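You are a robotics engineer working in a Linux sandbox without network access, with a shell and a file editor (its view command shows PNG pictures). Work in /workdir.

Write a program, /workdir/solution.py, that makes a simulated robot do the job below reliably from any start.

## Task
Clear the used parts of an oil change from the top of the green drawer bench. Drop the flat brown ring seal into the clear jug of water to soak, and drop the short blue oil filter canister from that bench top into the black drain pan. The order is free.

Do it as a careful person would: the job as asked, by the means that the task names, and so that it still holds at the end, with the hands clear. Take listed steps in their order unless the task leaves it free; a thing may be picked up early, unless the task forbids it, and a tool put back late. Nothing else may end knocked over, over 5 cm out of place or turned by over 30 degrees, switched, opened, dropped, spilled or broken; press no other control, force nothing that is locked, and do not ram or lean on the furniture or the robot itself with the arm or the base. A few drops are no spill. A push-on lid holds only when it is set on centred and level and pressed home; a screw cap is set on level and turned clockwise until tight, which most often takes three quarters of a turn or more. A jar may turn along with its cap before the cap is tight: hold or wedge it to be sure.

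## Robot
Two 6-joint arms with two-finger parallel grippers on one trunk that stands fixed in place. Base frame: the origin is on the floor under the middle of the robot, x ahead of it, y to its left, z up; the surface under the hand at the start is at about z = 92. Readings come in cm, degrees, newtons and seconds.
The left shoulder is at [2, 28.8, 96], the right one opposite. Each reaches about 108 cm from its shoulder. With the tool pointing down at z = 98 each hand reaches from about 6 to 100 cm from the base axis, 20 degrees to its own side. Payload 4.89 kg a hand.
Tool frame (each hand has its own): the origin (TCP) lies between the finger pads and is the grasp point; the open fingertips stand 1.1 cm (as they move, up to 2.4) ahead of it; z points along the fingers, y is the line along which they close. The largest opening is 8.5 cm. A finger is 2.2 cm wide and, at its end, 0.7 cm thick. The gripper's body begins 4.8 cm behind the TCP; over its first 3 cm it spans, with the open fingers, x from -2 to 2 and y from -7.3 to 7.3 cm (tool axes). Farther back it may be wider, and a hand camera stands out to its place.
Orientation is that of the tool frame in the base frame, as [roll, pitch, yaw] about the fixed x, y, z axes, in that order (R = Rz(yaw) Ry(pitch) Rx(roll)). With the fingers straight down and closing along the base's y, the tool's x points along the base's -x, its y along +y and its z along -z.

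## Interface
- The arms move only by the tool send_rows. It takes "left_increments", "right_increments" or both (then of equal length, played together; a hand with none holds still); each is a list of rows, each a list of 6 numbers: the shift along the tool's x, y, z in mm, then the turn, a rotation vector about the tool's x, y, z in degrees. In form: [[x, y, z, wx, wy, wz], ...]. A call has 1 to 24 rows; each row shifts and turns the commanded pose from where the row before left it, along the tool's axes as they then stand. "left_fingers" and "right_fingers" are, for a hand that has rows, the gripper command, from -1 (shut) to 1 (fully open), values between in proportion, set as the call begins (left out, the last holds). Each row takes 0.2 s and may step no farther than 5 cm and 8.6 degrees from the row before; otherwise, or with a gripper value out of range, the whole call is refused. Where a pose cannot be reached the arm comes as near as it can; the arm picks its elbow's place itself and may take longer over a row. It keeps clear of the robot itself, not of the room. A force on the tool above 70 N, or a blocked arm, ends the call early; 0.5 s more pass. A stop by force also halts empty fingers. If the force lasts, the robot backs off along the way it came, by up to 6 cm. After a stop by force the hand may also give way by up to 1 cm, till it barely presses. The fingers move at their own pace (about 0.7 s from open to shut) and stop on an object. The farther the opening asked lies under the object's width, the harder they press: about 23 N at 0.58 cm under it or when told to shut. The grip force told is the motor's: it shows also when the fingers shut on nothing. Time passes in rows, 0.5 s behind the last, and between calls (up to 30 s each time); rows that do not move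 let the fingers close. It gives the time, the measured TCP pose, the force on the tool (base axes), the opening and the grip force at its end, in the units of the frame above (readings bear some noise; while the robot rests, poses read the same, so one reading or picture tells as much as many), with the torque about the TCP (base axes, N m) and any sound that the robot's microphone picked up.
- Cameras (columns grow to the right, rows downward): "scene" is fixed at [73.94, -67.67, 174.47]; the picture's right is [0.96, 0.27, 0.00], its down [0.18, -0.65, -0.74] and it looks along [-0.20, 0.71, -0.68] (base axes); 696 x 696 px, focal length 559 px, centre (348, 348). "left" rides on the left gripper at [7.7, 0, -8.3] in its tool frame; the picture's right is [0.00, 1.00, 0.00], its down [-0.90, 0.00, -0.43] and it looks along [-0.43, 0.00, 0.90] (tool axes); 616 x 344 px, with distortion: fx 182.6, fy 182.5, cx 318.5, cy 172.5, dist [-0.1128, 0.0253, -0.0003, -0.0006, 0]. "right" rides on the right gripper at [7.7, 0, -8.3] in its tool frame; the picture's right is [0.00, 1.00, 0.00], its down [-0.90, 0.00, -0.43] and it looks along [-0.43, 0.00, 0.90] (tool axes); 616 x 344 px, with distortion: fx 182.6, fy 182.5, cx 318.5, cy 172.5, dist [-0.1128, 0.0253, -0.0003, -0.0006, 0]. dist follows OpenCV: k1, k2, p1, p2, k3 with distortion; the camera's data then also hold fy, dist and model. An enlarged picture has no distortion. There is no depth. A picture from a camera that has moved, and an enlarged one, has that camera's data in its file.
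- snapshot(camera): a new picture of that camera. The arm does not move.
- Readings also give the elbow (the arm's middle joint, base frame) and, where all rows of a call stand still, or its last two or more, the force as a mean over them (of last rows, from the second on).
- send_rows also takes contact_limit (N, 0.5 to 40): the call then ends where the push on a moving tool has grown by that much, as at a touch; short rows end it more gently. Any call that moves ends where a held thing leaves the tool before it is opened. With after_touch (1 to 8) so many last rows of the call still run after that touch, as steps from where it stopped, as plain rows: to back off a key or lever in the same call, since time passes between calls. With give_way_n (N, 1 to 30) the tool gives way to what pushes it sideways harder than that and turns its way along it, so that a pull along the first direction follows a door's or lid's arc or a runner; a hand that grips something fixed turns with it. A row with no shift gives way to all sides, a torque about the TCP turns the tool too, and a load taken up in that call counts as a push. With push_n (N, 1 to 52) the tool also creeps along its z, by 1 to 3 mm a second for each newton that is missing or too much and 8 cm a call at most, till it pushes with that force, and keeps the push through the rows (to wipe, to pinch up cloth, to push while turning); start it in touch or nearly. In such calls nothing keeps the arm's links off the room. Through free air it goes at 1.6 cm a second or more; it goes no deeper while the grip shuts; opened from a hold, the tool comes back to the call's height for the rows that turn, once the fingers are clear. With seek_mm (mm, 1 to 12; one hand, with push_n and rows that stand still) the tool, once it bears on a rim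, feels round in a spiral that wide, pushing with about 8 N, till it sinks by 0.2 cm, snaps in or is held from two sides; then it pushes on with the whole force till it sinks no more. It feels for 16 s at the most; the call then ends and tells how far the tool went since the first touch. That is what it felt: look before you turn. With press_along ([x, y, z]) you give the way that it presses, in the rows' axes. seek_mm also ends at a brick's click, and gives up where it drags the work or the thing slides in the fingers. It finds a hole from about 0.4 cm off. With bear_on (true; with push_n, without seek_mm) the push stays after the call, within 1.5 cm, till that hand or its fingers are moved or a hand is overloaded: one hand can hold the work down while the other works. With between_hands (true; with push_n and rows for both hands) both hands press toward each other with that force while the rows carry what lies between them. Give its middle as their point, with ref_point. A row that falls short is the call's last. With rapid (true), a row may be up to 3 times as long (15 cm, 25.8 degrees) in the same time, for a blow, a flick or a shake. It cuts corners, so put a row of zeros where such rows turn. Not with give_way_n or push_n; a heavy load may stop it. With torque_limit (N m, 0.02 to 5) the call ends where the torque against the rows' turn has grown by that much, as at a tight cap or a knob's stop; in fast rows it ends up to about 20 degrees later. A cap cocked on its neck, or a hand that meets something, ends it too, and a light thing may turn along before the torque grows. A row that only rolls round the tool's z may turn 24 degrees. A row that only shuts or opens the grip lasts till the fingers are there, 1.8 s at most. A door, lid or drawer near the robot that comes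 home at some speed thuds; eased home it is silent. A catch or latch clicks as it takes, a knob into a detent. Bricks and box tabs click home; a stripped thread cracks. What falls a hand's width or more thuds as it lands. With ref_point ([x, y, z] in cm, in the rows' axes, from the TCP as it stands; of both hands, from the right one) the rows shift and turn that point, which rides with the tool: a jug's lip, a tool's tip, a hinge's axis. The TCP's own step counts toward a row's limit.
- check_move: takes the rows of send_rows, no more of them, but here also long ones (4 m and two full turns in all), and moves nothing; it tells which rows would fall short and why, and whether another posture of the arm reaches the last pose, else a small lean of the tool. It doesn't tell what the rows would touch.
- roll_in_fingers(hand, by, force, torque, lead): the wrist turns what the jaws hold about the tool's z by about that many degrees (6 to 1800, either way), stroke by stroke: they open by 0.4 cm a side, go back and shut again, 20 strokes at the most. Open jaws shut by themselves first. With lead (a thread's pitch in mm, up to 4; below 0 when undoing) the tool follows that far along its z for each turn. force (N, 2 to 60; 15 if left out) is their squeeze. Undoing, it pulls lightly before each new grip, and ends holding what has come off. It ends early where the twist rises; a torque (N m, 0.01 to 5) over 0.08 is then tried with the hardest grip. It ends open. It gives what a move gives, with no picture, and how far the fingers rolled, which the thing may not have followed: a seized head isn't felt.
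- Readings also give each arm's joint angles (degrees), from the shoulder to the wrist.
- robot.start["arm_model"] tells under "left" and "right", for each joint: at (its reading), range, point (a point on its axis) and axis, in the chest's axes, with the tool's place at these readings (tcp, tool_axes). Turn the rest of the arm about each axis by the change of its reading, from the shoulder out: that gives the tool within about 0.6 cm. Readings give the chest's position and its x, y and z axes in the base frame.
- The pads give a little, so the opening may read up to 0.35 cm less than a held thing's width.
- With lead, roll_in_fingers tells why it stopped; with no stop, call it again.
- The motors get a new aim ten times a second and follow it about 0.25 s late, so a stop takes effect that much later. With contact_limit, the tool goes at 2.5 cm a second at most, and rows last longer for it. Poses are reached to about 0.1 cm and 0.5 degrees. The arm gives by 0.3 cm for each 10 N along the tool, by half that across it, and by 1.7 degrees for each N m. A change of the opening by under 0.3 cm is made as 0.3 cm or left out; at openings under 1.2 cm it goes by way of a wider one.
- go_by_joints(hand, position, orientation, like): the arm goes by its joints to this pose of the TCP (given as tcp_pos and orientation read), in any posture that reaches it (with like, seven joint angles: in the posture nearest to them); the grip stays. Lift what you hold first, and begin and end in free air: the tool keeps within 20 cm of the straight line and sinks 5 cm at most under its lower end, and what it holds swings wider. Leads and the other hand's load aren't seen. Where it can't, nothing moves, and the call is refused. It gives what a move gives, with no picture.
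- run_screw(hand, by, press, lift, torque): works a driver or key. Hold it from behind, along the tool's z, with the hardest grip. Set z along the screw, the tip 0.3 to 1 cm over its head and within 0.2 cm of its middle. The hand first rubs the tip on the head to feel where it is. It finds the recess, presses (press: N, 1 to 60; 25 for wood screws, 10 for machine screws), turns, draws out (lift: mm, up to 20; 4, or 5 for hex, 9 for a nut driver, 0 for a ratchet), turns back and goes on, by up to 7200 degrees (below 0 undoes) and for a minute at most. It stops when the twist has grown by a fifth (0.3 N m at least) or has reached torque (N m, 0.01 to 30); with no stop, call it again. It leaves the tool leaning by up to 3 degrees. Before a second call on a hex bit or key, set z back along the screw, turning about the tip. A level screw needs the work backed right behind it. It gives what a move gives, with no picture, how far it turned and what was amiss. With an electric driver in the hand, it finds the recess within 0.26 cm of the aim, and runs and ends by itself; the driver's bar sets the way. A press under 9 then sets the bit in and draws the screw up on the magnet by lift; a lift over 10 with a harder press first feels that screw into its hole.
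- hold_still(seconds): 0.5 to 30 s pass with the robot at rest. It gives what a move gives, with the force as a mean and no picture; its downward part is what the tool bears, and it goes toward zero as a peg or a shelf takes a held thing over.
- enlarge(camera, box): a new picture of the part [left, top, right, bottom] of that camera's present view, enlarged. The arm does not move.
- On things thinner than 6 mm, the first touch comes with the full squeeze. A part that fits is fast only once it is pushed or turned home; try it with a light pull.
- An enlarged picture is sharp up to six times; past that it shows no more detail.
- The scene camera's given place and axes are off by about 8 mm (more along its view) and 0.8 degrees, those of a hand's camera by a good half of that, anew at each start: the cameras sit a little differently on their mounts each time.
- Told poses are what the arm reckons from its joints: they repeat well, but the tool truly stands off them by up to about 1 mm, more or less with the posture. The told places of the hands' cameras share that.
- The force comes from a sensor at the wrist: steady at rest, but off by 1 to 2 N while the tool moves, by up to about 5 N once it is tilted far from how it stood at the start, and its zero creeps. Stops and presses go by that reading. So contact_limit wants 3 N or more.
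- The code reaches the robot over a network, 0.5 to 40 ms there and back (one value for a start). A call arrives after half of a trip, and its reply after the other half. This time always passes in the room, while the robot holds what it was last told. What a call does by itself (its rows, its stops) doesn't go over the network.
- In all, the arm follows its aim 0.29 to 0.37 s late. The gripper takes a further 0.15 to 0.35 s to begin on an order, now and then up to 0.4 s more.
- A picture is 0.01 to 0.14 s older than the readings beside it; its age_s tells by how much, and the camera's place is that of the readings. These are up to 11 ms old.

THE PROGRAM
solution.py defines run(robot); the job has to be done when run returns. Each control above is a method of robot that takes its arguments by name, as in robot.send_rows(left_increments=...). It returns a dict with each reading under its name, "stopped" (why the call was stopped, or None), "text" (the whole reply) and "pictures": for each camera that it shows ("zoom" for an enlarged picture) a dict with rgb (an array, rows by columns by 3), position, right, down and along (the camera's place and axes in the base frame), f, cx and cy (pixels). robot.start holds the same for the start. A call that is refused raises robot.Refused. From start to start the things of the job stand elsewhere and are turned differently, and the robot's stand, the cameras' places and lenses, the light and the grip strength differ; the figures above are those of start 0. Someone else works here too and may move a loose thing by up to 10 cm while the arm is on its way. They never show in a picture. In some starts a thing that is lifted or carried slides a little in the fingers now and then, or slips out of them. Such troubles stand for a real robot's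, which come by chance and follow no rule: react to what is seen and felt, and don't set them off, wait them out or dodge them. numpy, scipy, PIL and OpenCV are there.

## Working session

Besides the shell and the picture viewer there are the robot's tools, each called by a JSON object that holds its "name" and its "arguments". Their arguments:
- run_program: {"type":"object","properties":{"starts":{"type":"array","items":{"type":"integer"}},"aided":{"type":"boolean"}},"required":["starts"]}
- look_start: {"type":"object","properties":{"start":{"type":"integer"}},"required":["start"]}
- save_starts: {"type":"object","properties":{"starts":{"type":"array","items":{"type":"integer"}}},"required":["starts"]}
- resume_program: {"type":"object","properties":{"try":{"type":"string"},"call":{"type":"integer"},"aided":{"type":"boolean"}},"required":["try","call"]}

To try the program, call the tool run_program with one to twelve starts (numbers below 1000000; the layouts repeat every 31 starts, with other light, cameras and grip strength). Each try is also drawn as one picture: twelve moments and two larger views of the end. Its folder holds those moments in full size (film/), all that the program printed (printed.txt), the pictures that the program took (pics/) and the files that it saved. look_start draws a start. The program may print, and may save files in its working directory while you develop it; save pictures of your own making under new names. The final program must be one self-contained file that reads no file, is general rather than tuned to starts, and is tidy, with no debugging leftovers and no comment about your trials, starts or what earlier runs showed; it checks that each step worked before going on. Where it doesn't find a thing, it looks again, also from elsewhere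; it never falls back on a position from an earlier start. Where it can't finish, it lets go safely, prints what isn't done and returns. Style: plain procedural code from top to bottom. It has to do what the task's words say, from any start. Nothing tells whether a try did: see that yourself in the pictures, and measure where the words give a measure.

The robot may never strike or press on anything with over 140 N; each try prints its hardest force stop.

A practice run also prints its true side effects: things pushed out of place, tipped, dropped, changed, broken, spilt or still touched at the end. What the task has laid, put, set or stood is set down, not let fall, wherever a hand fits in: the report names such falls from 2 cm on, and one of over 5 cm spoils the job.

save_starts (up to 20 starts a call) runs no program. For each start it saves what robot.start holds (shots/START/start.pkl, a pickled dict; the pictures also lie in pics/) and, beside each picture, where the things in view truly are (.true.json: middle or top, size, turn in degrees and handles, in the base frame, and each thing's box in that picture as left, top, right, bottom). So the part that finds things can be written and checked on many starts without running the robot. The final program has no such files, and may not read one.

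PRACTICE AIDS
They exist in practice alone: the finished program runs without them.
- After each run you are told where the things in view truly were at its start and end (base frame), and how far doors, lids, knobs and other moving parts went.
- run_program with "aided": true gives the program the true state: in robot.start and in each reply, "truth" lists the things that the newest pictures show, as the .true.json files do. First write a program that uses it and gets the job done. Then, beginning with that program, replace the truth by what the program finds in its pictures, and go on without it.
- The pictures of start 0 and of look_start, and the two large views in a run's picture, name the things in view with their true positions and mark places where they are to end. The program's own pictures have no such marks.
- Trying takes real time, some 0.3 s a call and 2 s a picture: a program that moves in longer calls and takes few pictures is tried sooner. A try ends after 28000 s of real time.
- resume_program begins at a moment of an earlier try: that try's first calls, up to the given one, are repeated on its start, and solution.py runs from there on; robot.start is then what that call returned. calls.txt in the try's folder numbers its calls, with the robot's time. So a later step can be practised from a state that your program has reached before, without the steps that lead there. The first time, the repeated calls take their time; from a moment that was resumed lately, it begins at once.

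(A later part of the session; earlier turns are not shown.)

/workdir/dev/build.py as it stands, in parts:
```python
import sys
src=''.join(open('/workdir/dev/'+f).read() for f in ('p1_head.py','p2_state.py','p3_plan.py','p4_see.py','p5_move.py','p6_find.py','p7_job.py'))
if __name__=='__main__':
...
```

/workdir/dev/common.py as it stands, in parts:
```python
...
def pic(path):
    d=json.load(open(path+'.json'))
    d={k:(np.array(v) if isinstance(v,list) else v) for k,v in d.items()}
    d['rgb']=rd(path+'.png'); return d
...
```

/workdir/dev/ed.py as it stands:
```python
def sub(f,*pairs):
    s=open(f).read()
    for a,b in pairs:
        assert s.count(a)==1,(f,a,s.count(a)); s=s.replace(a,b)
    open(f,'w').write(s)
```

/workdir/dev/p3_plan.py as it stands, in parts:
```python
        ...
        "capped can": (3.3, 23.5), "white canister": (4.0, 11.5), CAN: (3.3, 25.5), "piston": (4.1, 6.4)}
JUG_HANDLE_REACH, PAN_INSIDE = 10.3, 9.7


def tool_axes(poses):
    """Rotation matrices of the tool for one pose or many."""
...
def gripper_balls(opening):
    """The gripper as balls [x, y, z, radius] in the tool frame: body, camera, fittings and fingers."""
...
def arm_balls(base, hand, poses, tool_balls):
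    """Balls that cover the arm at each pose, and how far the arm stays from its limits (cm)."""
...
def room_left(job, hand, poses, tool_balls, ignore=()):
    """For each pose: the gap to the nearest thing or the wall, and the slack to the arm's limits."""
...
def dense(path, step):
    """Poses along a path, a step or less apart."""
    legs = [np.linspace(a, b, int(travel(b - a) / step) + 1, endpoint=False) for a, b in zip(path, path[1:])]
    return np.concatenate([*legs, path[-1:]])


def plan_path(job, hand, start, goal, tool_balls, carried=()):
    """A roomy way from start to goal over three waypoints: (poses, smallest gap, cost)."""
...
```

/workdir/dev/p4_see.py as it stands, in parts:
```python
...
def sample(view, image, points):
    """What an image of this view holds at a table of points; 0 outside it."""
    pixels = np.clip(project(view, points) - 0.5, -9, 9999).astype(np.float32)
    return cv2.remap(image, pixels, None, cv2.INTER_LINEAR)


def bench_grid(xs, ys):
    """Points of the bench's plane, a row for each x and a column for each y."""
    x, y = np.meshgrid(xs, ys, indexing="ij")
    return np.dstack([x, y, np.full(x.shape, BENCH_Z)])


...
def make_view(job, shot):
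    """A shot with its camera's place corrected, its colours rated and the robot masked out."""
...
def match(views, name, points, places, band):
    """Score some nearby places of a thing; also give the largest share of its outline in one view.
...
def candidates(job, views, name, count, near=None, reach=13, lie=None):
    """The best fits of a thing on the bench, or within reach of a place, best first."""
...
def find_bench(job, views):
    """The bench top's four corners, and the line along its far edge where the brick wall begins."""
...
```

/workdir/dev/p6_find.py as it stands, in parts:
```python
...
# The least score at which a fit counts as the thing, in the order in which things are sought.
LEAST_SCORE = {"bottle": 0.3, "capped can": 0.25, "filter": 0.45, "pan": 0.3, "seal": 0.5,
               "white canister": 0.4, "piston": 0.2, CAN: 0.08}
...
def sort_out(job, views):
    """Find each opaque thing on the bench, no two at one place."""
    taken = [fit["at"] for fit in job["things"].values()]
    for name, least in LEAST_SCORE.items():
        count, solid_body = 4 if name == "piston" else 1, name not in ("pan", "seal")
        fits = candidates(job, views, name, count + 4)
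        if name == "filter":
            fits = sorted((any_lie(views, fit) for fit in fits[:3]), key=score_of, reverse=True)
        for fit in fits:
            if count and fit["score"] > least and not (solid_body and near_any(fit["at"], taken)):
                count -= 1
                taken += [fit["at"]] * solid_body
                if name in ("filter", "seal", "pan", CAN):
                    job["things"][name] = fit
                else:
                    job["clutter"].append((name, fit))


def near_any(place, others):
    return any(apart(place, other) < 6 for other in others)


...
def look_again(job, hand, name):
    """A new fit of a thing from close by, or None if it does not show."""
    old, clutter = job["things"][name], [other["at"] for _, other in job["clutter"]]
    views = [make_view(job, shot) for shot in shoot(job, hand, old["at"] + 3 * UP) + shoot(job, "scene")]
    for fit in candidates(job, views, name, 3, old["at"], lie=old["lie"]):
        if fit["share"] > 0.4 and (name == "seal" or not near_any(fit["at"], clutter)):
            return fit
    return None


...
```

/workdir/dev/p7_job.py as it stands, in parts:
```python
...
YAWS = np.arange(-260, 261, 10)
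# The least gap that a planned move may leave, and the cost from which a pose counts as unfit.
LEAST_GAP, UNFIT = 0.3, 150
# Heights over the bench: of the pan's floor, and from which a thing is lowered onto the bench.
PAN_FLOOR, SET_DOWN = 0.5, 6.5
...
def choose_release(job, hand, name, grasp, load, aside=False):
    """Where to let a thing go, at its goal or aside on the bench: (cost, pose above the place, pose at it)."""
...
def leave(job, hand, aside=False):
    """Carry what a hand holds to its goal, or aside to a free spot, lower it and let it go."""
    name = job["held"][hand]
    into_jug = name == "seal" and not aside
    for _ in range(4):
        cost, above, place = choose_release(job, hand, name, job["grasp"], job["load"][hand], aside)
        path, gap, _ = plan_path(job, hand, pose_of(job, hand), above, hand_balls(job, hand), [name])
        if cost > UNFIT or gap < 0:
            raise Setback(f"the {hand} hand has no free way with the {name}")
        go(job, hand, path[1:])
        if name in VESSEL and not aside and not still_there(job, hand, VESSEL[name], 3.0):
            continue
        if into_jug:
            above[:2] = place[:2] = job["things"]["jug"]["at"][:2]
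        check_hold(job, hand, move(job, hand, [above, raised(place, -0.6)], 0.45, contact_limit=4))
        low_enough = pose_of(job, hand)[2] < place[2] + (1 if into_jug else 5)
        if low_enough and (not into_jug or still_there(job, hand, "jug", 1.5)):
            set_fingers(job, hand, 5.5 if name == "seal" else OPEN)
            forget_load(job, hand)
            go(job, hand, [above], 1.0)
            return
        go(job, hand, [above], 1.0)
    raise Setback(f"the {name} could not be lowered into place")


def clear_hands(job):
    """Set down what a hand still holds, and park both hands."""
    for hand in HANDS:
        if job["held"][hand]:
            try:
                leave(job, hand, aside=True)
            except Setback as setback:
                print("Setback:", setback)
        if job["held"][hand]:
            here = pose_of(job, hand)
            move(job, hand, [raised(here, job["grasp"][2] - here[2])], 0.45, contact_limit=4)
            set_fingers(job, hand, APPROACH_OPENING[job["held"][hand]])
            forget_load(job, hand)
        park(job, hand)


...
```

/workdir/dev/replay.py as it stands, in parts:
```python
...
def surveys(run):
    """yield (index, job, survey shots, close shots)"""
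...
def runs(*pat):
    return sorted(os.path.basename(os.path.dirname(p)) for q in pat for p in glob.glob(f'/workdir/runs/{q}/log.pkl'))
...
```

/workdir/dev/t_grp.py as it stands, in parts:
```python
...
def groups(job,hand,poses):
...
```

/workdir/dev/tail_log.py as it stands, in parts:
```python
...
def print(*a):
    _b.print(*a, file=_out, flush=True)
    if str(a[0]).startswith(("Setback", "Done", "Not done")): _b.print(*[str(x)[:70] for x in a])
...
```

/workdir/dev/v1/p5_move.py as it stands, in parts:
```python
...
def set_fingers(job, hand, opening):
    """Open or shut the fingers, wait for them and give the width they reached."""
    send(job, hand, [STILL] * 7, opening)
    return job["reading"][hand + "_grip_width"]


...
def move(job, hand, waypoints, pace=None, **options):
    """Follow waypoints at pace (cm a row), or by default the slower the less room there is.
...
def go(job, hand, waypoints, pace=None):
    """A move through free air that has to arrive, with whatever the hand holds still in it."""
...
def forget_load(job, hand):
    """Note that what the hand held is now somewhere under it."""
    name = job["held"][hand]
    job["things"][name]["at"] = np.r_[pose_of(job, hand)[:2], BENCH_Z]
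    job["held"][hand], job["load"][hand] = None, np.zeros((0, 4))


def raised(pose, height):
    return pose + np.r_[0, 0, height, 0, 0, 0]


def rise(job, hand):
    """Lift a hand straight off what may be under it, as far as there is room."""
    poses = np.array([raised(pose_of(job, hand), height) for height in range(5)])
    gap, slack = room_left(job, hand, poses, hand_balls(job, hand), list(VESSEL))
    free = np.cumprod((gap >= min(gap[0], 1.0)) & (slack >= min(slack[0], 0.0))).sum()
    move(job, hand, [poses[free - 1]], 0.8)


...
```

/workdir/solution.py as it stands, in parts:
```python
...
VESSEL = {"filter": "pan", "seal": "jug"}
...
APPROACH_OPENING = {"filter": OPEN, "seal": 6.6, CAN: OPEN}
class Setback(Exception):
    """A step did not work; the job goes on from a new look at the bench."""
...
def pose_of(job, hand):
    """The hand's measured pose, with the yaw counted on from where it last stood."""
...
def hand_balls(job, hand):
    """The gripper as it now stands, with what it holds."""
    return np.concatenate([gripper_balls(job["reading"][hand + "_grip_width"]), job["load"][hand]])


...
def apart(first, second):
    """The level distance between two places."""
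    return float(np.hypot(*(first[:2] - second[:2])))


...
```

```bash
cd /workdir/runs/023_start2019; python3 -c "
from PIL import Image
n=['107_right','108_zoom','111_right','112_zoom']
ims=[Image.open('pics/'+x+'.png').convert('RGB') for x in n]
print([i.size for i in ims])
W=Image.new('RGB',(1232,344*2+616))
for k,i in enumerate(ims): W.paste(i.resize((616,344)),((k%2)*616,(k//2)*344))
for k,x in enumerate(['109_scene','113_scene']): W.paste(Image.open('pics/'+x+'.png').resize((616,616)),(k*616,688))
W.save('/workdir/dev/b.png')
"; cat pics/111_right.json; cat /workdir/dev/common.py /workdir/dev/replay.py /workdir/dev/ed.py; cat /workdir/dev/tail_hard.py
```

```text
[(616, 344), (616, 346), (616, 344), (616, 346)]
{"position": [42.68, 5.43, 113.45], "right": [-0.8665, 0.4992, 0.0007], "down": [0.4496, 0.78, 0.4351], "along": [0.2166, 0.3775, -0.9003], "f": 182.6, "cx": 318.5, "cy": 172.5, "fy": 182.5, "dist": [-0.1128, 0.0253, -0.0003, -0.0006, 0], "model": "radial", "age_s": 0.029}import pickle, json, numpy as np, cv2
def load(i):
    s=pickle.load(open(f'/workdir/shots/{i}/start.pkl','rb'))
    T={}
    for c in ('scene','left','right'):
        for t in json.load(open(f'/workdir/shots/{i}/pics/000_{c}.true.json'))['things']:
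            T.setdefault(t['name'],dict(t,boxes={}))['boxes'][c]=t.get('box')
    return s,T
def sheet(ims,cols,path):
    h=max(i.shape[0] for i in ims); w=max(i.shape[1] for i in ims)
    rows=(len(ims)+cols-1)//cols
    S=np.zeros((rows*h,cols*w,3),np.uint8)
    for k,i in enumerate(ims):
        if i.ndim==2: i=np.dstack([i]*3)
        S[k//cols*h:k//cols*h+i.shape[0],k%cols*w:k%cols*w+i.shape[1]]=i
    cv2.imwrite(path,S[...,::-1])
def rd(p): return cv2.imread(p)[...,::-1].copy()
def pic(path):
    d=json.load(open(path+'.json'))
    d={k:(np.array(v) if isinstance(v,list) else v) for k,v in d.items()}
    d['rgb']=rd(path+'.png'); return d
import glob
def data(i):
    return pickle.load(open(glob.glob(f'/workdir/runs/00[567]_start{i}/data.pkl')[0],'rb'))
def alltruth(D):
    out={}
    for t in D['start']['truth']+[t for s in D['shots'] for t in s[4]]:
        out[(t['name'],t['yaw'] if 'piston' in t['name'] else 0)]=t
    return out
import pickle,glob,sys,build,re,os
exec(build.src)
np.set_printoptions(precision=2,suppress=True,linewidth=220)
Ws=pickle.load(open('/workdir/dev/worlds.pkl','rb'))
def surveys(run):
    """yield (index, job, survey shots, close shots)"""
    L=pickle.load(open(f'/workdir/runs/{run}/log.pkl','rb'))
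    for k in range(len(L)-6):
        cams=[(e['shots'][0]['camera'],len(e['shots'])) for e in L[k:k+7]]
        if cams==[('left',1)]*3+[('right',1)]*3+[('scene',1)]:
            close=[]
            j=k+7
            while j<len(L) and len(L[j]['shots'])==2 and L[j]['shots'][0]['pose'][2]>BENCH_Z+32:
                close.append(L[j]['shots']); j+=1
            yield k,{'camera error':L[k+6]['err'],'things':{},'clutter':[]},[e['shots'][0] for e in L[k:k+7]],close
def runs(*pat):
    return sorted(os.path.basename(os.path.dirname(p)) for q in pat for p in glob.glob(f'/workdir/runs/{q}/log.pkl'))
def world(run): return Ws[int(run.split('start')[1])%31]
def sub(f,*pairs):
    s=open(f).read()
    for a,b in pairs:
        assert s.count(a)==1,(f,a,s.count(a)); s=s.replace(a,b)
    open(f,'w').write(s)


_cg = choose_grasp
def choose_grasp(job, name):
    if name == "filter" and job["can home"] is None and CAN in job["things"]:
        raise NoRoom("forced: no room")
    return _cg(job, name)
```

View /workdir/dev/b.png

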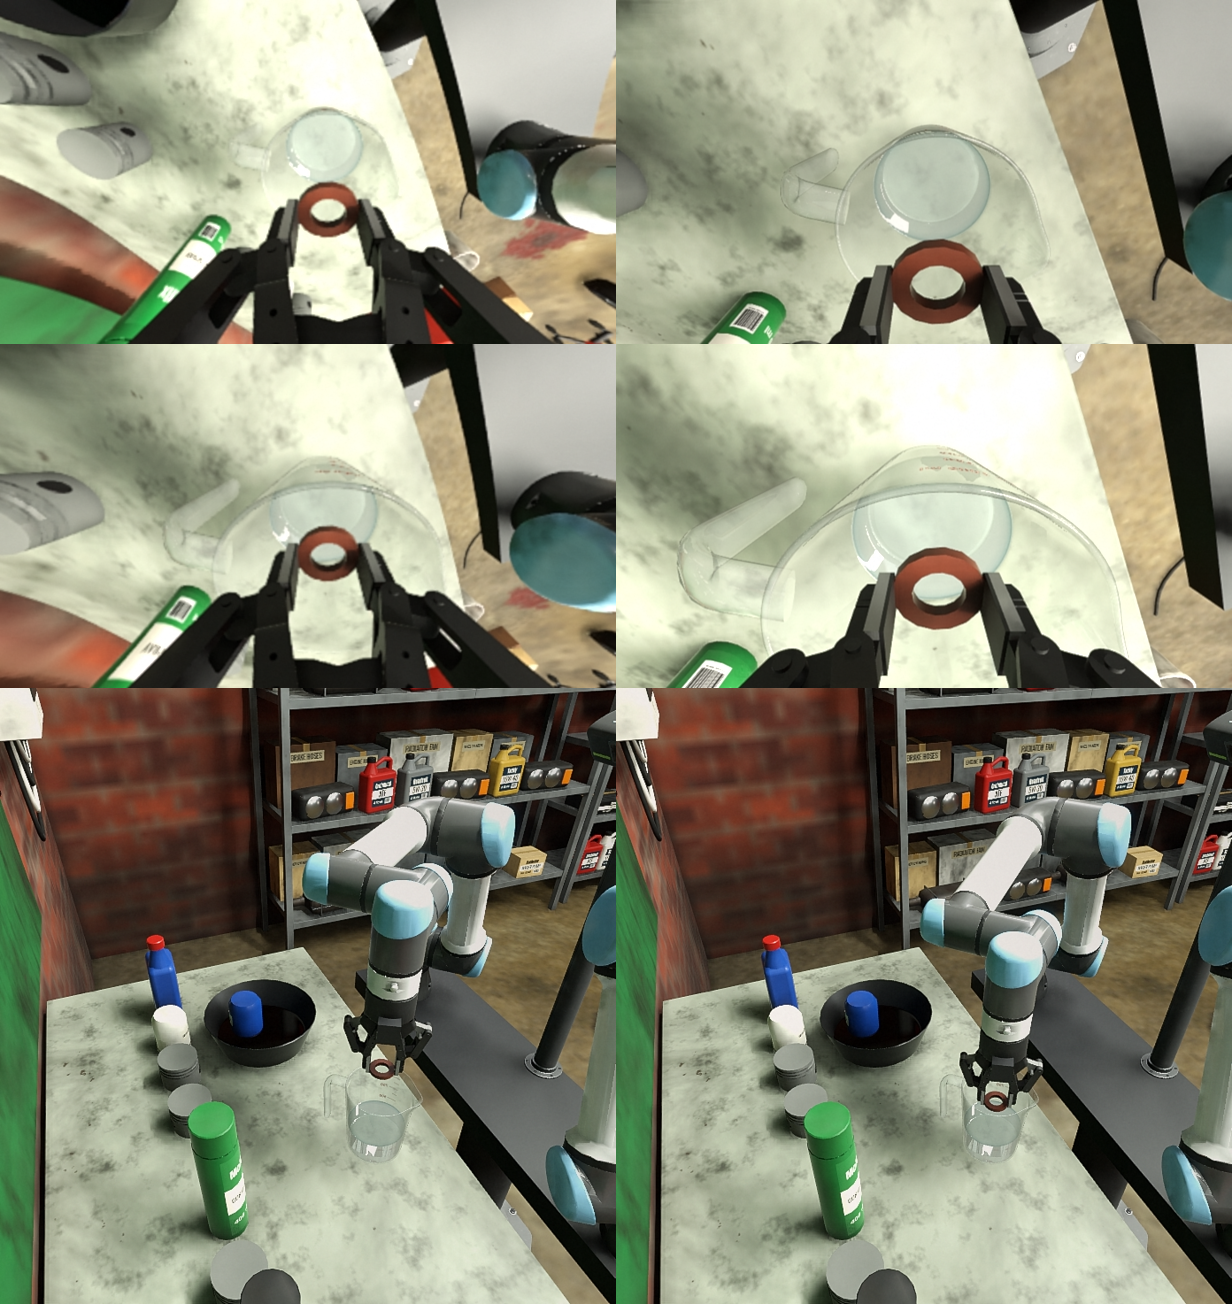

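```bash
cd /workdir/runs; python3 - <<'E'
import glob,re,collections,numpy as np
D=collections.defaultdict(list)
for f in sorted(glob.glob('01[2389]*/dev.txt')+glob.glob('02[01]*/dev.txt')):
    prev=None
    for l in open(f):
        if l.startswith('LOOK'):
            w=l.split(); n=int(w[1]); name=w[3]
            key=name+('2' if prev==(n-2,name) else '1'); prev=(n,name)
            m=re.search(r'moved ([\d.]+).* s([\d.]+) q([\d.]+)',l)
            D[key].append((f[:-8],)+(tuple(map(float,m.groups())) if m else (np.nan,0,0)))
for k,v in D.items():
    a=np.array([x[1:] for x in v])
    print(k,len(v),'share pct',np.percentile(a[:,2],[0,5,10,25,50,90]).round(2),'moved max',np.sort(a[~np.isnan(a[:,0]),0])[-6:])
    print('   low',[(x[0],x[1],x[2],x[3]) for x in sorted(v,key=lambda x:x[3])[:7]])
E
cd /workdir/dev; grep -n "def " p6_find.py p7_job.py
```

```text
filter1 86 share pct [0.83 0.92 0.92 1.   1.   1.  ] moved max [ 8.04  8.06  8.11  8.16  8.59 10.2 ]
   low [('019_start1007', 7.64, 1.19, 0.83), ('021_start1272', 0.41, 1.64, 0.9), ('018_start143', 4.89, 1.49, 0.91), ('021_start1272', 0.39, 1.78, 0.91), ('012_start64', 0.34, 1.58, 0.92), ('013_start77', 0.49, 1.59, 0.92), ('013_start91', 0.48, 1.62, 0.92)]
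filter2 90 share pct [0.44 0.5  0.53 0.56 0.65 1.  ] moved max [0.4  0.4  0.42 0.58 0.65 7.  ]
   low [('021_start1272', 0.25, 0.13, 0.44), ('018_start130', 0.11, 0.21, 0.47), ('020_start1240', 0.58, 0.21, 0.47), ('019_start1007', 0.34, 0.16, 0.49), ('012_start67', 0.03, 0.21, 0.5), ('013_start91', 0.4, 0.23, 0.5), ('018_start151', 7.0, 0.23, 0.5)]
pan1 65 share pct [0.45 0.48 0.5  0.55 0.62 0.73] moved max [1.36 1.96 2.29 2.44 2.51 3.35]
   low [('018_start126', 1.36, 0.17, 0.45), ('012_start64', 0.48, 0.19, 0.47), ('013_start90', 0.22, 0.24, 0.48), ('019_start1009', 0.71, 0.15, 0.48), ('019_start1011', 1.07, 0.05, 0.48), ('013_start95', 0.81, 0.25, 0.5), ('020_start1259', 0.26, 0.24, 0.5)]
seal1 86 share pct [0.56 0.96 1.   1.   1.   1.  ] moved max [0.79 0.79 0.84 0.85 0.86 1.15]
   low [('018_start126', 0.04, 0.25, 0.56), ('021_start1273', 0.25, 0.62, 0.7), ('020_start1243', 0.31, 0.99, 0.84), ('013_start95', 0.26, 1.23, 0.91), ('013_start88', 0.3, 1.62, 0.96), ('021_start1271', 0.08, 1.88, 0.98), ('013_start71', 0.5, 2.06, 0.99)]
seal2 86 share pct [0.   0.48 0.61 0.89 1.   1.  ] moved max [ 6.2   6.27  7.64  8.32  9.68 10.3 ]
   low [('018_start148', nan, 0, 0), ('019_start1009', nan, 0, 0), ('020_start1259', nan, 0, 0), ('021_start1292', 6.2, 0.18, 0.45), ('018_start143', 0.11, 0.13, 0.48), ('019_start1011', 0.26, 0.12, 0.48), ('018_start125', 4.91, 0.39, 0.6)]
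jug1 63 share pct [0.76 0.79 0.82 0.84 0.87 0.91] moved max [0.44 0.45 0.49 0.52 0.58 0.74]
   low [('013_start91', 0.58, 0.95, 0.76), ('019_start1004', 0.42, 0.91, 0.76), ('018_start148', 0.37, 0.95, 0.78), ('013_start79', 0.74, 0.96, 0.79), ('020_start1249', 0.27, 0.89, 0.79), ('019_start1008', 0.21, 1.07, 0.81), ('012_start67', 0.32, 1.08, 0.82)]
jug2 63 share pct [0.47 0.5  0.51 0.54 0.57 0.66] moved max [0.6  0.6  0.6  0.61 0.63 0.69]
   low [('021_start1273', 0.38, 0.19, 0.47), ('012_start83', 0.15, 0.27, 0.49), ('012_start86', 0.16, 0.24, 0.5), ('013_start72', 0.27, 0.23, 0.5), ('020_start1249', 0.39, 0.19, 0.5), ('021_start1295', 0.26, 0.26, 0.5), ('013_start91', 0.11, 0.3, 0.51)]
pan2 2 share pct [0.59 0.6  0.6  0.62 0.64 0.69] moved max [0.2  0.66]
   low [('021_start1295', 0.66, 0.08, 0.59), ('012_start86', 0.2, 0.13, 0.7)]
green1 48 share pct [0.   0.66 0.69 0.73 0.74 0.87] moved max [1.04 1.04 1.05 1.06 1.09 1.09]
   low [('021_start1273', nan, 0, 0), ('021_start1295', 0.53, 0.38, 0.62), ('021_start1292', 0.1, 0.41, 0.66), ('020_start1259', 0.34, 0.46, 0.67), ('020_start1240', 0.57, 0.44, 0.68), ('020_start1247', 0.58, 0.53, 0.7), ('020_start1261', 0.32, 0.4, 0.7)]
green2 32 share pct [0.41 0.51 0.52 0.55 0.56 0.65] moved max [2.5  2.58 2.59 2.59 2.59 2.6 ]
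   low [('020_start1249', 0.18, 0.1, 0.41), ('020_start1249', 0.53, 0.21, 0.5), ('020_start1252', 0.4, 0.25, 0.52), ('020_start1259', 0.62, 0.21, 0.52), ('020_start1264', 2.45, 0.27, 0.52), ('020_start1240', 0.64, 0.32, 0.53), ('020_start1264', 2.59, 0.3, 0.54)]
p6_find.py:12:def best_lie(views, place, lies):
p6_find.py:17:def any_lie(views, fit):
p6_find.py:23:def survey(job, number):
p6_find.py:39:def sort_out(job, views):
p6_find.py:57:def near_any(place, others):
p6_find.py:61:def find_jug(job, views):
p6_find.py:78:def look_again(job, hand, name):
p6_find.py:88:def still_there(job, hand, name, within):
p6_find.py:99:def delivered(job, name):
p7_job.py:14:def grip_table(name, fit):
p7_job.py:27:def rate_grips(job, hand, name, grips, backs):
p7_job.py:52:def good_grips(job, hand, name):
p7_job.py:69:def choose_lift(job, hand, name, grasp, balls):
p7_job.py:75:def load_balls(job, name, grasp):
p7_job.py:82:def free_spots(job, name, width):
p7_job.py:93:def choose_release(job, hand, name, grasp, load, aside=False):
p7_job.py:116:def cost_of(choice):
p7_job.py:120:def choose_grasp(job, name):
p7_job.py:144:def spot_for_can(job):
p7_job.py:161:def come_near(job, name):
p7_job.py:180:def take(job, name):
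p7_job.py:207:def leave(job, hand, aside=False):
p7_job.py:232:def clear_hands(job):
p7_job.py:248:def deliver(job, name, may_shift_can):
p7_job.py:263:def new_job(robot):
p7_job.py:284:def run(robot):
```

```bash
cd /workdir/runs; python3 - <<'E'
import glob,re,collections,numpy as np
D=collections.defaultdict(list)
for f in sorted(glob.glob('01[89]*/dev.txt')+glob.glob('02[01]*/dev.txt')):
    for l in open(f):
        m=re.match(r'    (jug|filter|pan|seal|green can) \[.*\] lie (\S+) s([\d.]+) q([\d.]+)',l)
        if m: D[m[1]].append((f[:-8],float(m[3]),float(m[4])))
for k,v in D.items():
    a=np.array([x[1:] for x in v])
    print(k,len(v),'score',np.percentile(a[:,0],[0,2,5,25,50]).round(2),'share',np.percentile(a[:,1],[0,2,5,25,50]).round(2))
    print('   low',sorted(v,key=lambda x:x[2 if k=='jug' else 1])[:6])
E
cd /workdir/dev; cat > t_2019.py <<'E'
from replay import *
from common import pic
P='/workdir/runs/023_start2019/pics/'
def shots(names):
    out=[]
    h=pic(P+names[0])
    y=h['right']; z=0.9003*h['along']-0.4351*h['down']; x=np.cross(y,z); A=np.c_[x,y,z]
    yaw,roll,tilt=Rotation.from_matrix(A*[-1,1,-1]).as_euler('ZXY',degrees=True)
    pose=np.r_[h['position']-A@[7.7,0,-8.3],yaw,-tilt,roll]
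    print(pose)
    arms={'right':arm_balls(np.array([2,-28.8,96.]),'right',pose[None],gripper_balls(4.0))}
    return [dict(pic(P+n),camera='scene' if 'scene' in n else 'right',pose=pose,arms=arms) for n in names]
job={'camera error':{'right':np.zeros(3)},'bench':np.float32([[30,-60],[100,-60],[100,60],[30,60]])}
for names in (['107_right','108_zoom','109_scene'],['111_right','112_zoom','113_scene']):
    V=[make_view(job,s) for s in shots(names)]
    print([(f['at'][:2],round(f['score'],2),round(f['share'],2)) for f in candidates(job,V,'jug',3,np.array([47.6,11.1,92]))])
E
python3 t_2019.py
```

```text
jug 227 score [0.92 1.32 1.43 1.73 1.88] share [0.78 0.89 0.93 0.98 0.99]
   low [('020_start1249', 0.92, 0.78), ('020_start1249', 1.06, 0.83), ('018_start136', 1.27, 0.86), ('020_start1249', 1.11, 0.86), ('018_start148', 1.3, 0.87), ('019_start1004', 1.42, 0.9)]
filter 227 score [0.99 1.09 1.2  1.81 2.54] share [0.72 0.86 0.89 0.95 0.99]
   low [('021_start1271', 0.99, 0.98), ('020_start1259', 1.01, 1.0), ('020_start1247', 1.05, 0.91), ('021_start1247', 1.05, 0.92), ('020_start1247', 1.07, 0.95), ('018_start138', 1.11, 0.93)]
pan 227 score [0.48 0.61 0.7  0.98 1.14] share [0.6  0.65 0.7  0.78 0.82]
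   low [('019_start1012', 0.48, 0.62), ('019_start1012', 0.49, 0.78), ('020_start1243', 0.54, 0.64), ('019_start1009', 0.6, 0.72), ('018_start130', 0.61, 0.73), ('021_start1295', 0.61, 0.76)]
seal 209 score [0.53 0.85 0.93 1.43 1.65] share [0.78 0.85 0.89 0.96 0.98]
   low [('019_start1012', 0.53, 0.89), ('019_start1012', 0.72, 0.96), ('020_start1243', 0.79, 0.89), ('020_start1259', 0.83, 0.99), ('018_start140', 0.85, 1.0), ('020_start1259', 0.85, 0.99)]
green can 144 score [0.15 0.19 0.57 1.12 1.4 ] share [0.4  0.43 0.6  0.73 0.79]
   low [('021_start1273', 0.15, 0.43), ('021_start1273', 0.17, 0.41), ('021_start1273', 0.18, 0.4), ('021_start1273', 0.19, 0.42), ('021_start1273', 0.22, 0.43), ('020_start1243', 0.52, 0.58)]
[ 46.79  11.95 112.96  59.56  -0.47  -0.02]
[(array([45.99, 12.47]), np.float64(1.53), np.float64(0.92))]
[ 46.52  12.11 105.15  60.05   0.01   0.04]
[(array([46.41, 12.96]), np.float64(0.11), np.float64(0.43))]
```

```bash
cd /workdir/dev; cat > t_margin.py <<'E'
from replay import *
from multiprocessing import Pool
cv2.setNumThreads(1)
def one(run):
    out=[]
    for k,job,shots,close in surveys(run):
        V=[make_view(job,s) for s in shots]
        find_bench(job,V)
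        r={n:[(round(float(f['score']),2),round(float(f['share']),2),f['at'][:2].round(0).tolist()) for f in candidates(job,V,n,5)] for n in ('seal','pan','filter')}
        out.append((run,k,r))
    return out
if __name__=='__main__':
    R=[x for o in Pool(os.cpu_count()).map(one,runs('012*','013*','018*','019*','021*')) for x in o]
    pickle.dump(R,open('margin.pkl','wb'))
    for n in ('seal','pan','filter'):
        print(n,'lowest first');  [print('   ',run,k,r[n][:2]) for run,k,r in sorted(R,key=lambda x:x[2][n][0][0] if x[2][n] else 0)[:(70 if n=='seal' else 6)]]
        print(n,'highest second'); [print('   ',run,k,r[n][:2]) for run,k,r in sorted(R,key=lambda x:-x[2][n][1][0] if len(x[2][n])>1 else 0)[:6]]
E
nproc; OMP_NUM_THREADS=1 timeout 560 python3 t_margin.py
```

```text
2
seal lowest first
    021_start1247 80 [(0.0, 0.17, [55.0, 52.0])]
    018_start130 42 [(0.02, 0.38, [29.0, -40.0]), (0.02, 0.42, [29.0, -31.0])]
    019_start1002 30 [(0.02, 0.27, [32.0, 31.0]), (0.01, 0.24, [32.0, 54.0])]
    019_start1006 30 [(0.02, 0.27, [40.0, 65.0]), (0.01, 0.21, [63.0, 47.0])]
    013_start87 30 [(0.03, 0.28, [47.0, 23.0]), (0.01, 0.17, [38.0, 60.0])]
    021_start1272 46 [(0.03, 0.4, [58.0, 10.0]), (0.01, 0.23, [66.0, -45.0])]
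    013_start77 42 [(0.04, 0.33, [31.0, 60.0]), (0.02, 0.27, [43.0, 35.0])]
    013_start74 48 [(0.06, 0.32, [105.0, -50.0]), (0.04, 0.5, [100.0, 61.0])]
    021_start1247 46 [(0.06, 0.32, [111.0, -25.0]), (0.04, 0.23, [111.0, -40.0])]
    021_start1247 60 [(0.06, 0.3, [110.0, 59.0]), (0.01, 0.24, [55.0, 53.0])]
    021_start1292 70 [(0.06, 0.4, [37.0, 24.0]), (0.04, 0.33, [38.0, 16.0])]
    019_start1008 42 [(0.07, 0.41, [32.0, 27.0]), (0.06, 0.39, [33.0, 23.0])]
    021_start1247 70 [(0.07, 0.33, [110.0, -30.0]), (0.06, 0.39, [47.0, 63.0])]
    013_start79 30 [(0.08, 0.36, [104.0, 51.0])]
    018_start148 56 [(0.08, 0.33, [110.0, -52.0]), (0.03, 0.31, [59.0, 19.0])]
    019_start1009 44 [(0.09, 0.3, [105.0, -56.0]), (0.08, 0.66, [75.0, -29.0])]
    021_start1264 34 [(0.09, 0.36, [110.0, 60.0]), (0.04, 0.57, [86.0, -37.0])]
    021_start1295 60 [(0.09, 0.42, [107.0, 62.0]), (0.04, 0.35, [79.0, -64.0])]
    013_start74 78 [(0.1, 0.43, [99.0, -62.0]), (0.08, 0.4, [100.0, 64.0])]
    013_start77 28 [(0.1, 0.32, [105.0, -53.0]), (0.02, 0.29, [60.0, -35.0])]
    019_start1007 32 [(0.1, 0.69, [85.0, -34.0]), (0.03, 0.32, [32.0, 29.0])]
    021_start1264 24 [(0.1, 0.43, [108.0, 64.0]), (0.04, 0.64, [86.0, -37.0])]
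    013_start88 30 [(0.11, 0.65, [83.0, -39.0]), (0.02, 0.41, [38.0, 60.0])]
    013_start91 30 [(0.11, 0.45, [100.0, 66.0]), (0.02, 0.38, [37.0, 68.0])]
    019_start1004 30 [(0.11, 0.47, [102.0, 64.0]), (0.09, 0.43, [95.0, 62.0])]
    021_start1264 58 [(0.11, 0.39, [108.0, 63.0]), (0.04, 0.79, [86.0, -37.0])]
    021_start1272 60 [(0.11, 0.36, [106.0, 64.0]), (0.03, 0.38, [58.0, 10.0])]
    021_start1295 50 [(0.11, 0.49, [106.0, 61.0]), (0.1, 0.41, [95.0, 62.0])]
    013_start69 42 [(0.12, 0.43, [100.0, 62.0]), (0.09, 0.4, [110.0, 56.0])]
    018_start124 30 [(0.12, 0.4, [77.0, 68.0]), (0.12, 0.47, [103.0, 68.0])]
    012_start86 26 [(0.13, 0.39, [104.0, 63.0]), (0.12, 0.45, [109.0, 12.0])]
    012_start86 50 [(0.13, 0.51, [107.0, 62.0]), (0.06, 0.28, [109.0, 25.0])]
    013_start74 38 [(0.13, 0.44, [101.0, 64.0]), (0.06, 0.32, [105.0, -50.0])]
    021_start1264 48 [(0.13, 0.46, [106.0, 64.0]), (0.09, 0.28, [111.0, 41.0])]
    012_start63 30 [(0.14, 0.47, [110.0, 11.0]), (0.11, 0.42, [109.0, -49.0])]
    012_start67 30 [(0.14, 0.49, [103.0, 64.0]), (0.07, 0.29, [109.0, -54.0])]
    013_start72 32 [(0.14, 0.44, [85.0, 58.0]), (0.07, 0.31, [105.0, 50.0])]
    013_start74 58 [(0.14, 0.49, [96.0, 64.0]), (0.08, 0.45, [90.0, 64.0])]
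    021_start1292 60 [(0.14, 0.47, [110.0, 50.0]), (0.06, 0.29, [109.0, -38.0])]
    013_start74 68 [(0.15, 0.51, [93.0, 64.0]), (0.09, 0.38, [102.0, -61.0])]
    013_start90 30 [(0.15, 0.49, [110.0, 34.0]), (0.14, 0.48, [110.0, 60.0])]
    018_start143 44 [(0.15, 0.5, [91.0, 68.0]), (0.13, 0.5, [101.0, 67.0])]
    021_start1271 47 [(0.15, 0.52, [94.0, 68.0]), (0.08, 0.34, [101.0, 67.0])]
    012_start84 32 [(0.16, 0.54, [85.0, 71.0]), (0.12, 0.4, [98.0, 71.0])]
    013_start66 30 [(0.16, 0.45, [101.0, 65.0]), (0.12, 0.44, [95.0, 66.0])]
    019_start1001 30 [(0.16, 0.52, [68.0, 69.0]), (0.15, 0.48, [76.0, 69.0])]
    021_start1272 24 [(0.16, 0.53, [97.0, -63.0]), (0.03, 0.37, [58.0, 10.0])]
    021_start1280 46 [(0.16, 0.54, [91.0, 67.0]), (0.12, 0.97, [79.0, -25.0])]
    021_start1292 46 [(0.16, 0.47, [110.0, 21.0]), (0.11, 0.45, [110.0, 30.0])]
    012_start82 30 [(0.17, 0.53, [89.0, 59.0]), (0.11, 0.48, [96.0, 60.0])]
    012_start83 30 [(0.17, 0.48, [106.0, 63.0]), (0.16, 0.46, [110.0, 14.0])]
    018_start138 54 [(0.17, 0.43, [109.0, 54.0]), (0.16, 0.43, [86.0, 68.0])]
    021_start1280 84 [(0.17, 0.58, [93.0, 66.0]), (0.12, 0.96, [79.0, -25.0])]
    012_start62 38 [(0.18, 0.83, [80.0, -26.0]), (0.08, 0.45, [32.0, 26.0])]
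    012_start64 60 [(0.18, 0.44, [101.0, -31.0]), (0.18, 0.52, [101.0, 34.0])]
    021_start1271 59 [(0.18, 0.57, [77.0, 68.0]), (0.18, 0.48, [96.0, 68.0])]
    021_start1272 70 [(0.18, 0.47, [110.0, 28.0]), (0.14, 0.5, [98.0, -63.0])]
    012_start64 46 [(0.19, 0.57, [101.0, 21.0]), (0.16, 0.53, [101.0, 15.0])]
    012_start82 44 [(0.19, 0.55, [71.0, 60.0]), (0.18, 0.52, [90.0, 60.0])]
    012_start92 32 [(0.19, 0.5, [105.0, -65.0]), (0.16, 0.46, [105.0, -34.0])]
    013_start74 28 [(0.19, 0.5, [101.0, 64.0]), (0.15, 0.5, [96.0, 65.0])]
    018_start125 42 [(0.19, 0.5, [110.0, 23.0]), (0.13, 0.43, [106.0, 63.0])]
    021_start1295 24 [(0.19, 0.48, [93.0, 62.0]), (0.15, 0.41, [105.0, 62.0])]
    021_start1295 34 [(0.19, 0.42, [110.0, 24.0]), (0.07, 0.28, [110.0, 58.0])]
    021_start1280 60 [(0.2, 0.47, [101.0, 67.0]), (0.2, 0.52, [94.0, 67.0])]
    018_start74 32 [(0.21, 0.52, [100.0, 63.0]), (0.15, 0.51, [96.0, 64.0])]
    012_start62 30 [(0.22, 0.53, [102.0, 69.0]), (0.19, 0.49, [98.0, 69.0])]
    012_start64 26 [(0.22, 0.51, [101.0, 12.0]), (0.2, 0.54, [102.0, 35.0])]
    012_start73 32 [(0.22, 0.56, [101.0, 9.0]), (0.21, 0.54, [100.0, -19.0])]
    013_start71 30 [(0.22, 0.59, [69.0, 68.0]), (0.21, 0.54, [96.0, 68.0])]
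seal highest second
    018_start140 0 [(0.85, 1.0, [40.0, 3.0]), (0.34, 0.94, [92.0, -33.0])]
    018_start140 14 [(0.88, 1.0, [40.0, 3.0]), (0.32, 0.93, [92.0, -33.0])]
    013_start95 0 [(1.65, 1.0, [48.0, 13.0]), (0.31, 0.59, [100.0, -43.0])]
    021_start1273 0 [(0.95, 0.98, [48.0, 12.0]), (0.31, 0.54, [100.0, 53.0])]
    019_start1001 14 [(1.84, 0.97, [38.0, 12.0]), (0.29, 0.66, [57.0, 69.0])]
    019_start1011 0 [(1.1, 0.97, [41.0, 35.0]), (0.28, 0.63, [90.0, 68.0])]
pan lowest first
    019_start1012 14 [(0.48, 0.62, [48.0, -32.0]), (0.01, 0.25, [85.0, 30.0])]
    019_start1012 30 [(0.49, 0.78, [47.0, -32.0]), (0.01, 0.23, [92.0, 58.0])]
    013_start88 14 [(0.59, 0.63, [53.0, -35.0]), (0.01, 0.22, [97.0, 19.0])]
    019_start1009 16 [(0.6, 0.72, [55.0, -47.0]), (0.01, 0.3, [43.0, -52.0])]
    018_start130 26 [(0.61, 0.73, [48.0, -7.0]), (0.01, 0.23, [92.0, 61.0])]
    021_start1295 50 [(0.61, 0.76, [61.0, -48.0]), (0.01, 0.18, [100.0, 63.0])]
pan highest second
    019_start1009 28 [(0.65, 0.79, [55.0, -47.0]), (0.04, 0.45, [59.0, -53.0])]
    012_start92 16 [(1.69, 0.93, [70.0, -40.0]), (0.02, 0.2, [85.0, -36.0])]
    012_start92 32 [(2.21, 0.89, [70.0, -40.0]), (0.02, 0.22, [86.0, -37.0])]
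    013_start77 12 [(1.25, 0.87, [57.0, -35.0]), (0.02, 0.25, [105.0, 58.0])]
    018_start140 26 [(1.44, 0.74, [68.0, -20.0]), (0.02, 0.2, [84.0, -26.0])]
    018_start140 42 [(2.01, 0.79, [68.0, -20.0]), (0.02, 0.24, [86.0, -27.0])]
filter lowest first
    013_start79 30 [(0.44, 0.91, [55.0, -49.0]), (0.38, 0.54, [79.0, -56.0])]
    013_start79 14 [(0.61, 0.65, [54.0, -48.0]), (0.39, 0.57, [80.0, -53.0])]
    013_start90 30 [(0.88, 0.86, [54.0, -38.0]), (0.38, 0.63, [85.0, -37.0])]
    013_start69 26 [(0.92, 0.83, [53.0, -12.0]), (0.38, 0.49, [85.0, -35.0])]
    013_start72 32 [(0.96, 1.0, [55.0, -43.0]), (0.46, 0.49, [80.0, -54.0])]
    012_start86 50 [(0.98, 0.79, [61.0, -47.0]), (0.46, 0.5, [85.0, -55.0])]
filter highest second
    021_start1295 34 [(3.52, 1.0, [98.0, 4.0]), (0.6, 0.79, [85.0, -55.0])]
    012_start85 30 [(2.6, 0.92, [71.0, -42.0]), (0.59, 0.54, [96.0, -49.0])]
    019_start1009 28 [(1.36, 0.91, [58.0, -46.0]), (0.58, 0.65, [80.0, -56.0])]
    019_start1012 30 [(1.35, 0.89, [48.0, -33.0]), (0.58, 0.75, [74.0, -37.0])]
    021_start1295 60 [(2.64, 0.99, [66.0, -46.0]), (0.58, 0.7, [85.0, -55.0])]
    021_start1295 0 [(2.99, 0.99, [98.0, 4.0]), (0.57, 0.72, [85.0, -55.0])]
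```

```bash
cd /workdir/dev; cat > t_margin2.py <<'E'
from replay import *
from multiprocessing import Pool
cv2.setNumThreads(1)
def one(run):
    out=[]
    for k,job,shots,close in surveys(run):
        job['bench']=np.float32([[20,-80],[115,-80],[115,80],[20,80]])
        if not close: continue
        V=[make_view(job,s) for s in close[-1]]
        p=close[-1][0]['pose']
        fits=candidates(job,V,'jug',2,np.array([p[0]-2,p[1],92.]))
        if not fits: out.append((run,k,len(close),0,0,0)); continue
        disc = bench_grid(np.arange(-5, 5, 0.1), np.arange(-5, 5, 0.1))
        brown = sample(V[-1], V[-1]["colours"]["wet brown"], disc + [*fits[0]["at"][:2], 3])
        out.append((run,k,len(close),round(float(fits[0]['share']),2),round(float(fits[1]['share']),2) if len(fits)>1 else 0,round(float(0.01 * brown[np.hypot(disc[..., 0], disc[..., 1]) < 5].sum()),2)))
    return out
if __name__=='__main__':
    R=[x for o in Pool(2).map(one,runs('012*','013*','018*','019*','021*')) for x in o]
    a=np.array([x[2:] for x in R]); print(len(R),'guesses used',np.bincount(a[:,0].astype(int)))
    print('share',np.sort(a[:,1])[:12],'second',np.sort(a[:,2])[-8:]); w=np.sort(a[:,3]); print('brown',w[w<0.9][-10:],w[w>=0.9][:12])
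E
OMP_NUM_THREADS=1 timeout 560 python3 t_margin2.py; sed -n 60,100p p6_find.py >/dev/null; grep -n "def rise" -A8 p5_move.py
```

```text
225 guesses used [  0 224   1]
share [0.88 0.88 0.89 0.9  0.9  0.91 0.91 0.91 0.91 0.92 0.92 0.92] second [0.   0.   0.14 0.15 0.16 0.16 0.16 0.17]
brown [0.01 0.01 0.01 0.02 0.02 0.02 0.02 0.02 0.11 0.15] [9.63 9.65 9.78 9.83 9.84 9.87 9.9  9.93 9.93 9.95 9.95 9.95]
89:def rise(job, hand):
90-    """Lift a hand straight off what may be under it, as far as there is room."""
91-    poses = np.array([raised(pose_of(job, hand), height) for height in range(5)])
92-    gap, slack = room_left(job, hand, poses, hand_balls(job, hand), list(VESSEL))
93-    free = np.cumprod((gap >= min(gap[0], 1.0)) & (slack >= min(slack[0], 0.0))).sum()
94-    move(job, hand, [poses[free - 1]], 0.8)
95-
96-
97-def park(job, hand):
```

```bash
cd /workdir/dev; mkdir -p v2; cp p*.py v2/; cp ../solution.py v2/solution.py; python3 - <<'E'
from ed import sub
sub('p3_plan.py',('JUG_HANDLE_REACH, PAN_INSIDE = 10.3, 9.7\n','''JUG_HANDLE_REACH, PAN_INSIDE = 10.3, 9.7
# The least gap that a planned move may leave, and the cost from which a pose counts as unfit.
LEAST_GAP, UNFIT = 0.3, 150
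'''))
sub('p5_move.py',('''def rise(job, hand):
    """Lift a hand straight off what may be under it, as far as there is room."""
    poses = np.array([raised(pose_of(job, hand), height) for height in range(5)])
    gap, slack = room_left(job, hand, poses, hand_balls(job, hand), list(VESSEL))
    free = np.cumprod((gap >= min(gap[0], 1.0)) & (slack >= min(slack[0], 0.0))).sum()
    move(job, hand, [poses[free - 1]], 0.8)
''','''def free_end(job, hand, height, name):
    """The farthest pose with room straight above or below a hand, within this height; one thing is ignored."""
    here = pose_of(job, hand)
    poses = dense(np.array([here, raised(here, height)]), 0.5)
    gap, slack = room_left(job, hand, poses, hand_balls(job, hand), [name])
    return poses[np.cumprod((gap >= min(gap[0], LEAST_GAP)) & (slack >= min(slack[0], 0.0))).sum() - 1]


def rise_off(job, hand):
    """Note that a hand is rid of its load, and lift it straight off that."""
    name = job["held"][hand]
    forget_load(job, hand)
    move(job, hand, [free_end(job, hand, 4, name)], 0.8)
'''),('''        forget_load(job, hand)
        rise(job, hand)
''','''        rise_off(job, hand)
'''))
sub('p6_find.py',
('''"filter": 0.45, "pan": 0.3, "seal": 0.5,''','''"filter": 0.45, "pan": 0.2, "seal": 0.35,'''),
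('''        count, solid_body = 4 if name == "piston" else 1, name not in ("pan", "seal")
''','''        if name in job["things"]:
            least *= 2  # Only a very clear sight on the bench overrules the seal seen in the jug.
        count, solid_body = 4 if name == "piston" else 1, name not in ("pan", "seal")
'''),
('''        if fit["share"] > 0.4 and (name == "seal" or not near_any(fit["at"], clutter)):
''','''        # The fingers may hide much of a thing, so less of its outline will do at its known place.
        least = 0.25 if apart(fit["at"], old["at"]) < 1 else 0.4
        if fit["share"] > least and (name == "seal" or not near_any(fit["at"], clutter)):
'''),
('''def still_there(job, hand, name, within):
    """Look at a thing again, note where it is now, and tell whether that is near its former place."""
    fit, old = look_again(job, hand, name), job["things"][name]
    if name == "pan" and (fit is None or fit["score"] < 0.2):
        return True  # The laden hand may hide most of the pan; its rim would be felt on the way down.
''','''def still_there(job, hand, name, within, hidden=False):
    """Look at a thing again, note where it is now, and tell whether that is near its former place.

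    If the hand may well hide the thing, only a clear sight of it elsewhere counts against that.
    """
    fit, old = look_again(job, hand, name), job["things"][name]
    if hidden and (fit is None or fit["score"] < 0.2):
        return True
'''))
sub('p7_job.py',
('''# The least gap that a planned move may leave, and the cost from which a pose counts as unfit.
LEAST_GAP, UNFIT = 0.3, 150
''',''),
('still_there(job, hand, VESSEL[name], 3.0):','still_there(job, hand, VESSEL[name], 3.0, hidden=not into_jug):'),
('still_there(job, hand, "jug", 1.5)):','still_there(job, hand, "jug", 1.5, hidden=True)):'),
('''        if job["held"][hand]:
            here = pose_of(job, hand)
            move(job, hand, [raised(here, job["grasp"][2] - here[2])], 0.45, contact_limit=4)
            set_fingers(job, hand, APPROACH_OPENING[job["held"][hand]])
            forget_load(job, hand)
''','''        name = job["held"][hand]
        if name:
            lowest = free_end(job, hand, job["grasp"][2] - pose_of(job, hand)[2], name)
            move(job, hand, [lowest], 0.45, contact_limit=4)
            set_fingers(job, hand, APPROACH_OPENING[name])
            rise_off(job, hand)
'''))
E
cat > tail_fail.py <<'E'


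# harness: every way to leave a thing fails once straight after the lift and once above the vessel
_leave, _count = leave, {}
def leave(job, hand, aside=False):
    name = job["held"][hand]
    if aside: raise Setback("forced: no way aside")
    n = _count[name] = _count.get(name, 0) + 1
    if n == 1: raise Setback("forced: after lift")
    if n == 2:
        cost, above, place = choose_release(job, hand, name, job["grasp"], job["load"][hand], aside)
        go(job, hand, plan_path(job, hand, pose_of(job, hand), above, hand_balls(job, hand), [name])[0][1:])
        raise Setback("forced: over the vessel")
    return _leave(job, hand, aside)
E
python3 build.py tail_log.py; awk 'length>120' ../solution.py | head -5; python3 -m pyflakes ../solution.py 2>&1 | head -3
```

```text
1084 lines
    _LOG.append(dict(shots=r, time=job["reading"]["time"], things={k: dict(v) for k, v in job["things"].items()}, err=dict(job["camera error"])))
    print("SURVEY", len(_LOG), "t=%.0f" % job["reading"]["time"], "wall %.1f" % job["wall"][1], {h: v.round(2).tolist() for h, v in job["camera error"].items()})
    print("    clutter", [(n[:3], *f["at"][:2].round(1).tolist(), round(float(f["score"]), 2)) for n, f in job["clutter"]])
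    print("LOOK", len(_LOG), hand, name, r if r is None else "moved %.2f %s" % (apart(r["at"], job["things"][name]["at"]), _fit(r)))
        print("GRASP", name, r[0], r[2], "standoff", r[1][-1][:3], "gap %.1f" % room_left(job, r[0], np.linspace(r[1][-1], r[2], 6), b, [name])[0].min())
python3.13: No module named pyflakes
```

{"name": "run_program", "arguments": {"starts": [2019,2008]}}

```text
start 2019: the program ran to its end; ended at 244 s after 116 calls; force stops 0; side effects: none; picture: runs/024_start2019/film.png
truly, at the start (base frame, cm): shaft seal middle [53.3, -5.0, 92.3], turned 108.0 degrees; top-up jug middle [47.6, 11.1, 99.2], turned -45.0 degrees; spin-on oil filter middle [92.3, -13.1, 96.7], turned 79.0 degrees; drain pan middle [56.9, -23.6, 95.8], turned 2.0 degrees; contact spray can middle [75.7, 17.0, 104.7], turned -104.0 degrees; spin-on oil filter middle [76.3, -28.4, 96.7], turned -100.0 degrees
truly, at the end (base frame, cm): top-up jug middle [47.6, 11.1, 99.2], turned -45.0 degrees; spin-on oil filter middle [59.5, -26.8, 97.1], turned 67.0 degrees; drain pan middle [56.9, -23.6, 95.8], turned 2.0 degrees
truly, parts that move: green bench upper right drawer slides from 0 (shut) to 400 (open) mm: 0 at the start, 0 to 0 on the way, 0 at the end; green bench upper left drawer slides from 0 (shut) to 400 (open) mm: 0 at the start, 0 to 0 on the way, 0 at the end
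Done: the filter is in the pan.
Done: the seal is in the jug.

start 2008: the program ran to its end; ended at 240 s after 111 calls; force stops 0; side effects: none; picture: runs/024_start2008/film.png
truly, at the start (base frame, cm): shaft seal middle [41.0, -13.6, 92.3], turned -141.0 degrees; top-up jug middle [56.7, 20.3, 99.2], turned 178.0 degrees; spin-on oil filter middle [98.9, 4.2, 96.7], turned 120.0 degrees; drain pan middle [60.8, -48.1, 95.8], turned -83.0 degrees
truly, at the end (base frame, cm): top-up jug middle [56.7, 20.3, 99.2], turned 178.0 degrees; spin-on oil filter middle [61.1, -45.2, 97.1], turned 115.0 degrees; drain pan middle [60.8, -48.1, 95.8], turned -83.0 degrees
truly, parts that move: green bench upper right drawer slides from 0 (shut) to 400 (open) mm: 0 at the start, 0 to 0 on the way, 0 at the end; green bench lower right drawer slides from 0 (shut) to 400 (open) mm: 0 at the start, 0 to 0 on the way, 0 at the end; green bench upper left drawer slides from 0 (shut) to 400 (open) mm: 0 at the start, 0 to 0 on the way, 0 at the end
Done: the filter is in the pan.
Done: the seal is in the jug.
```

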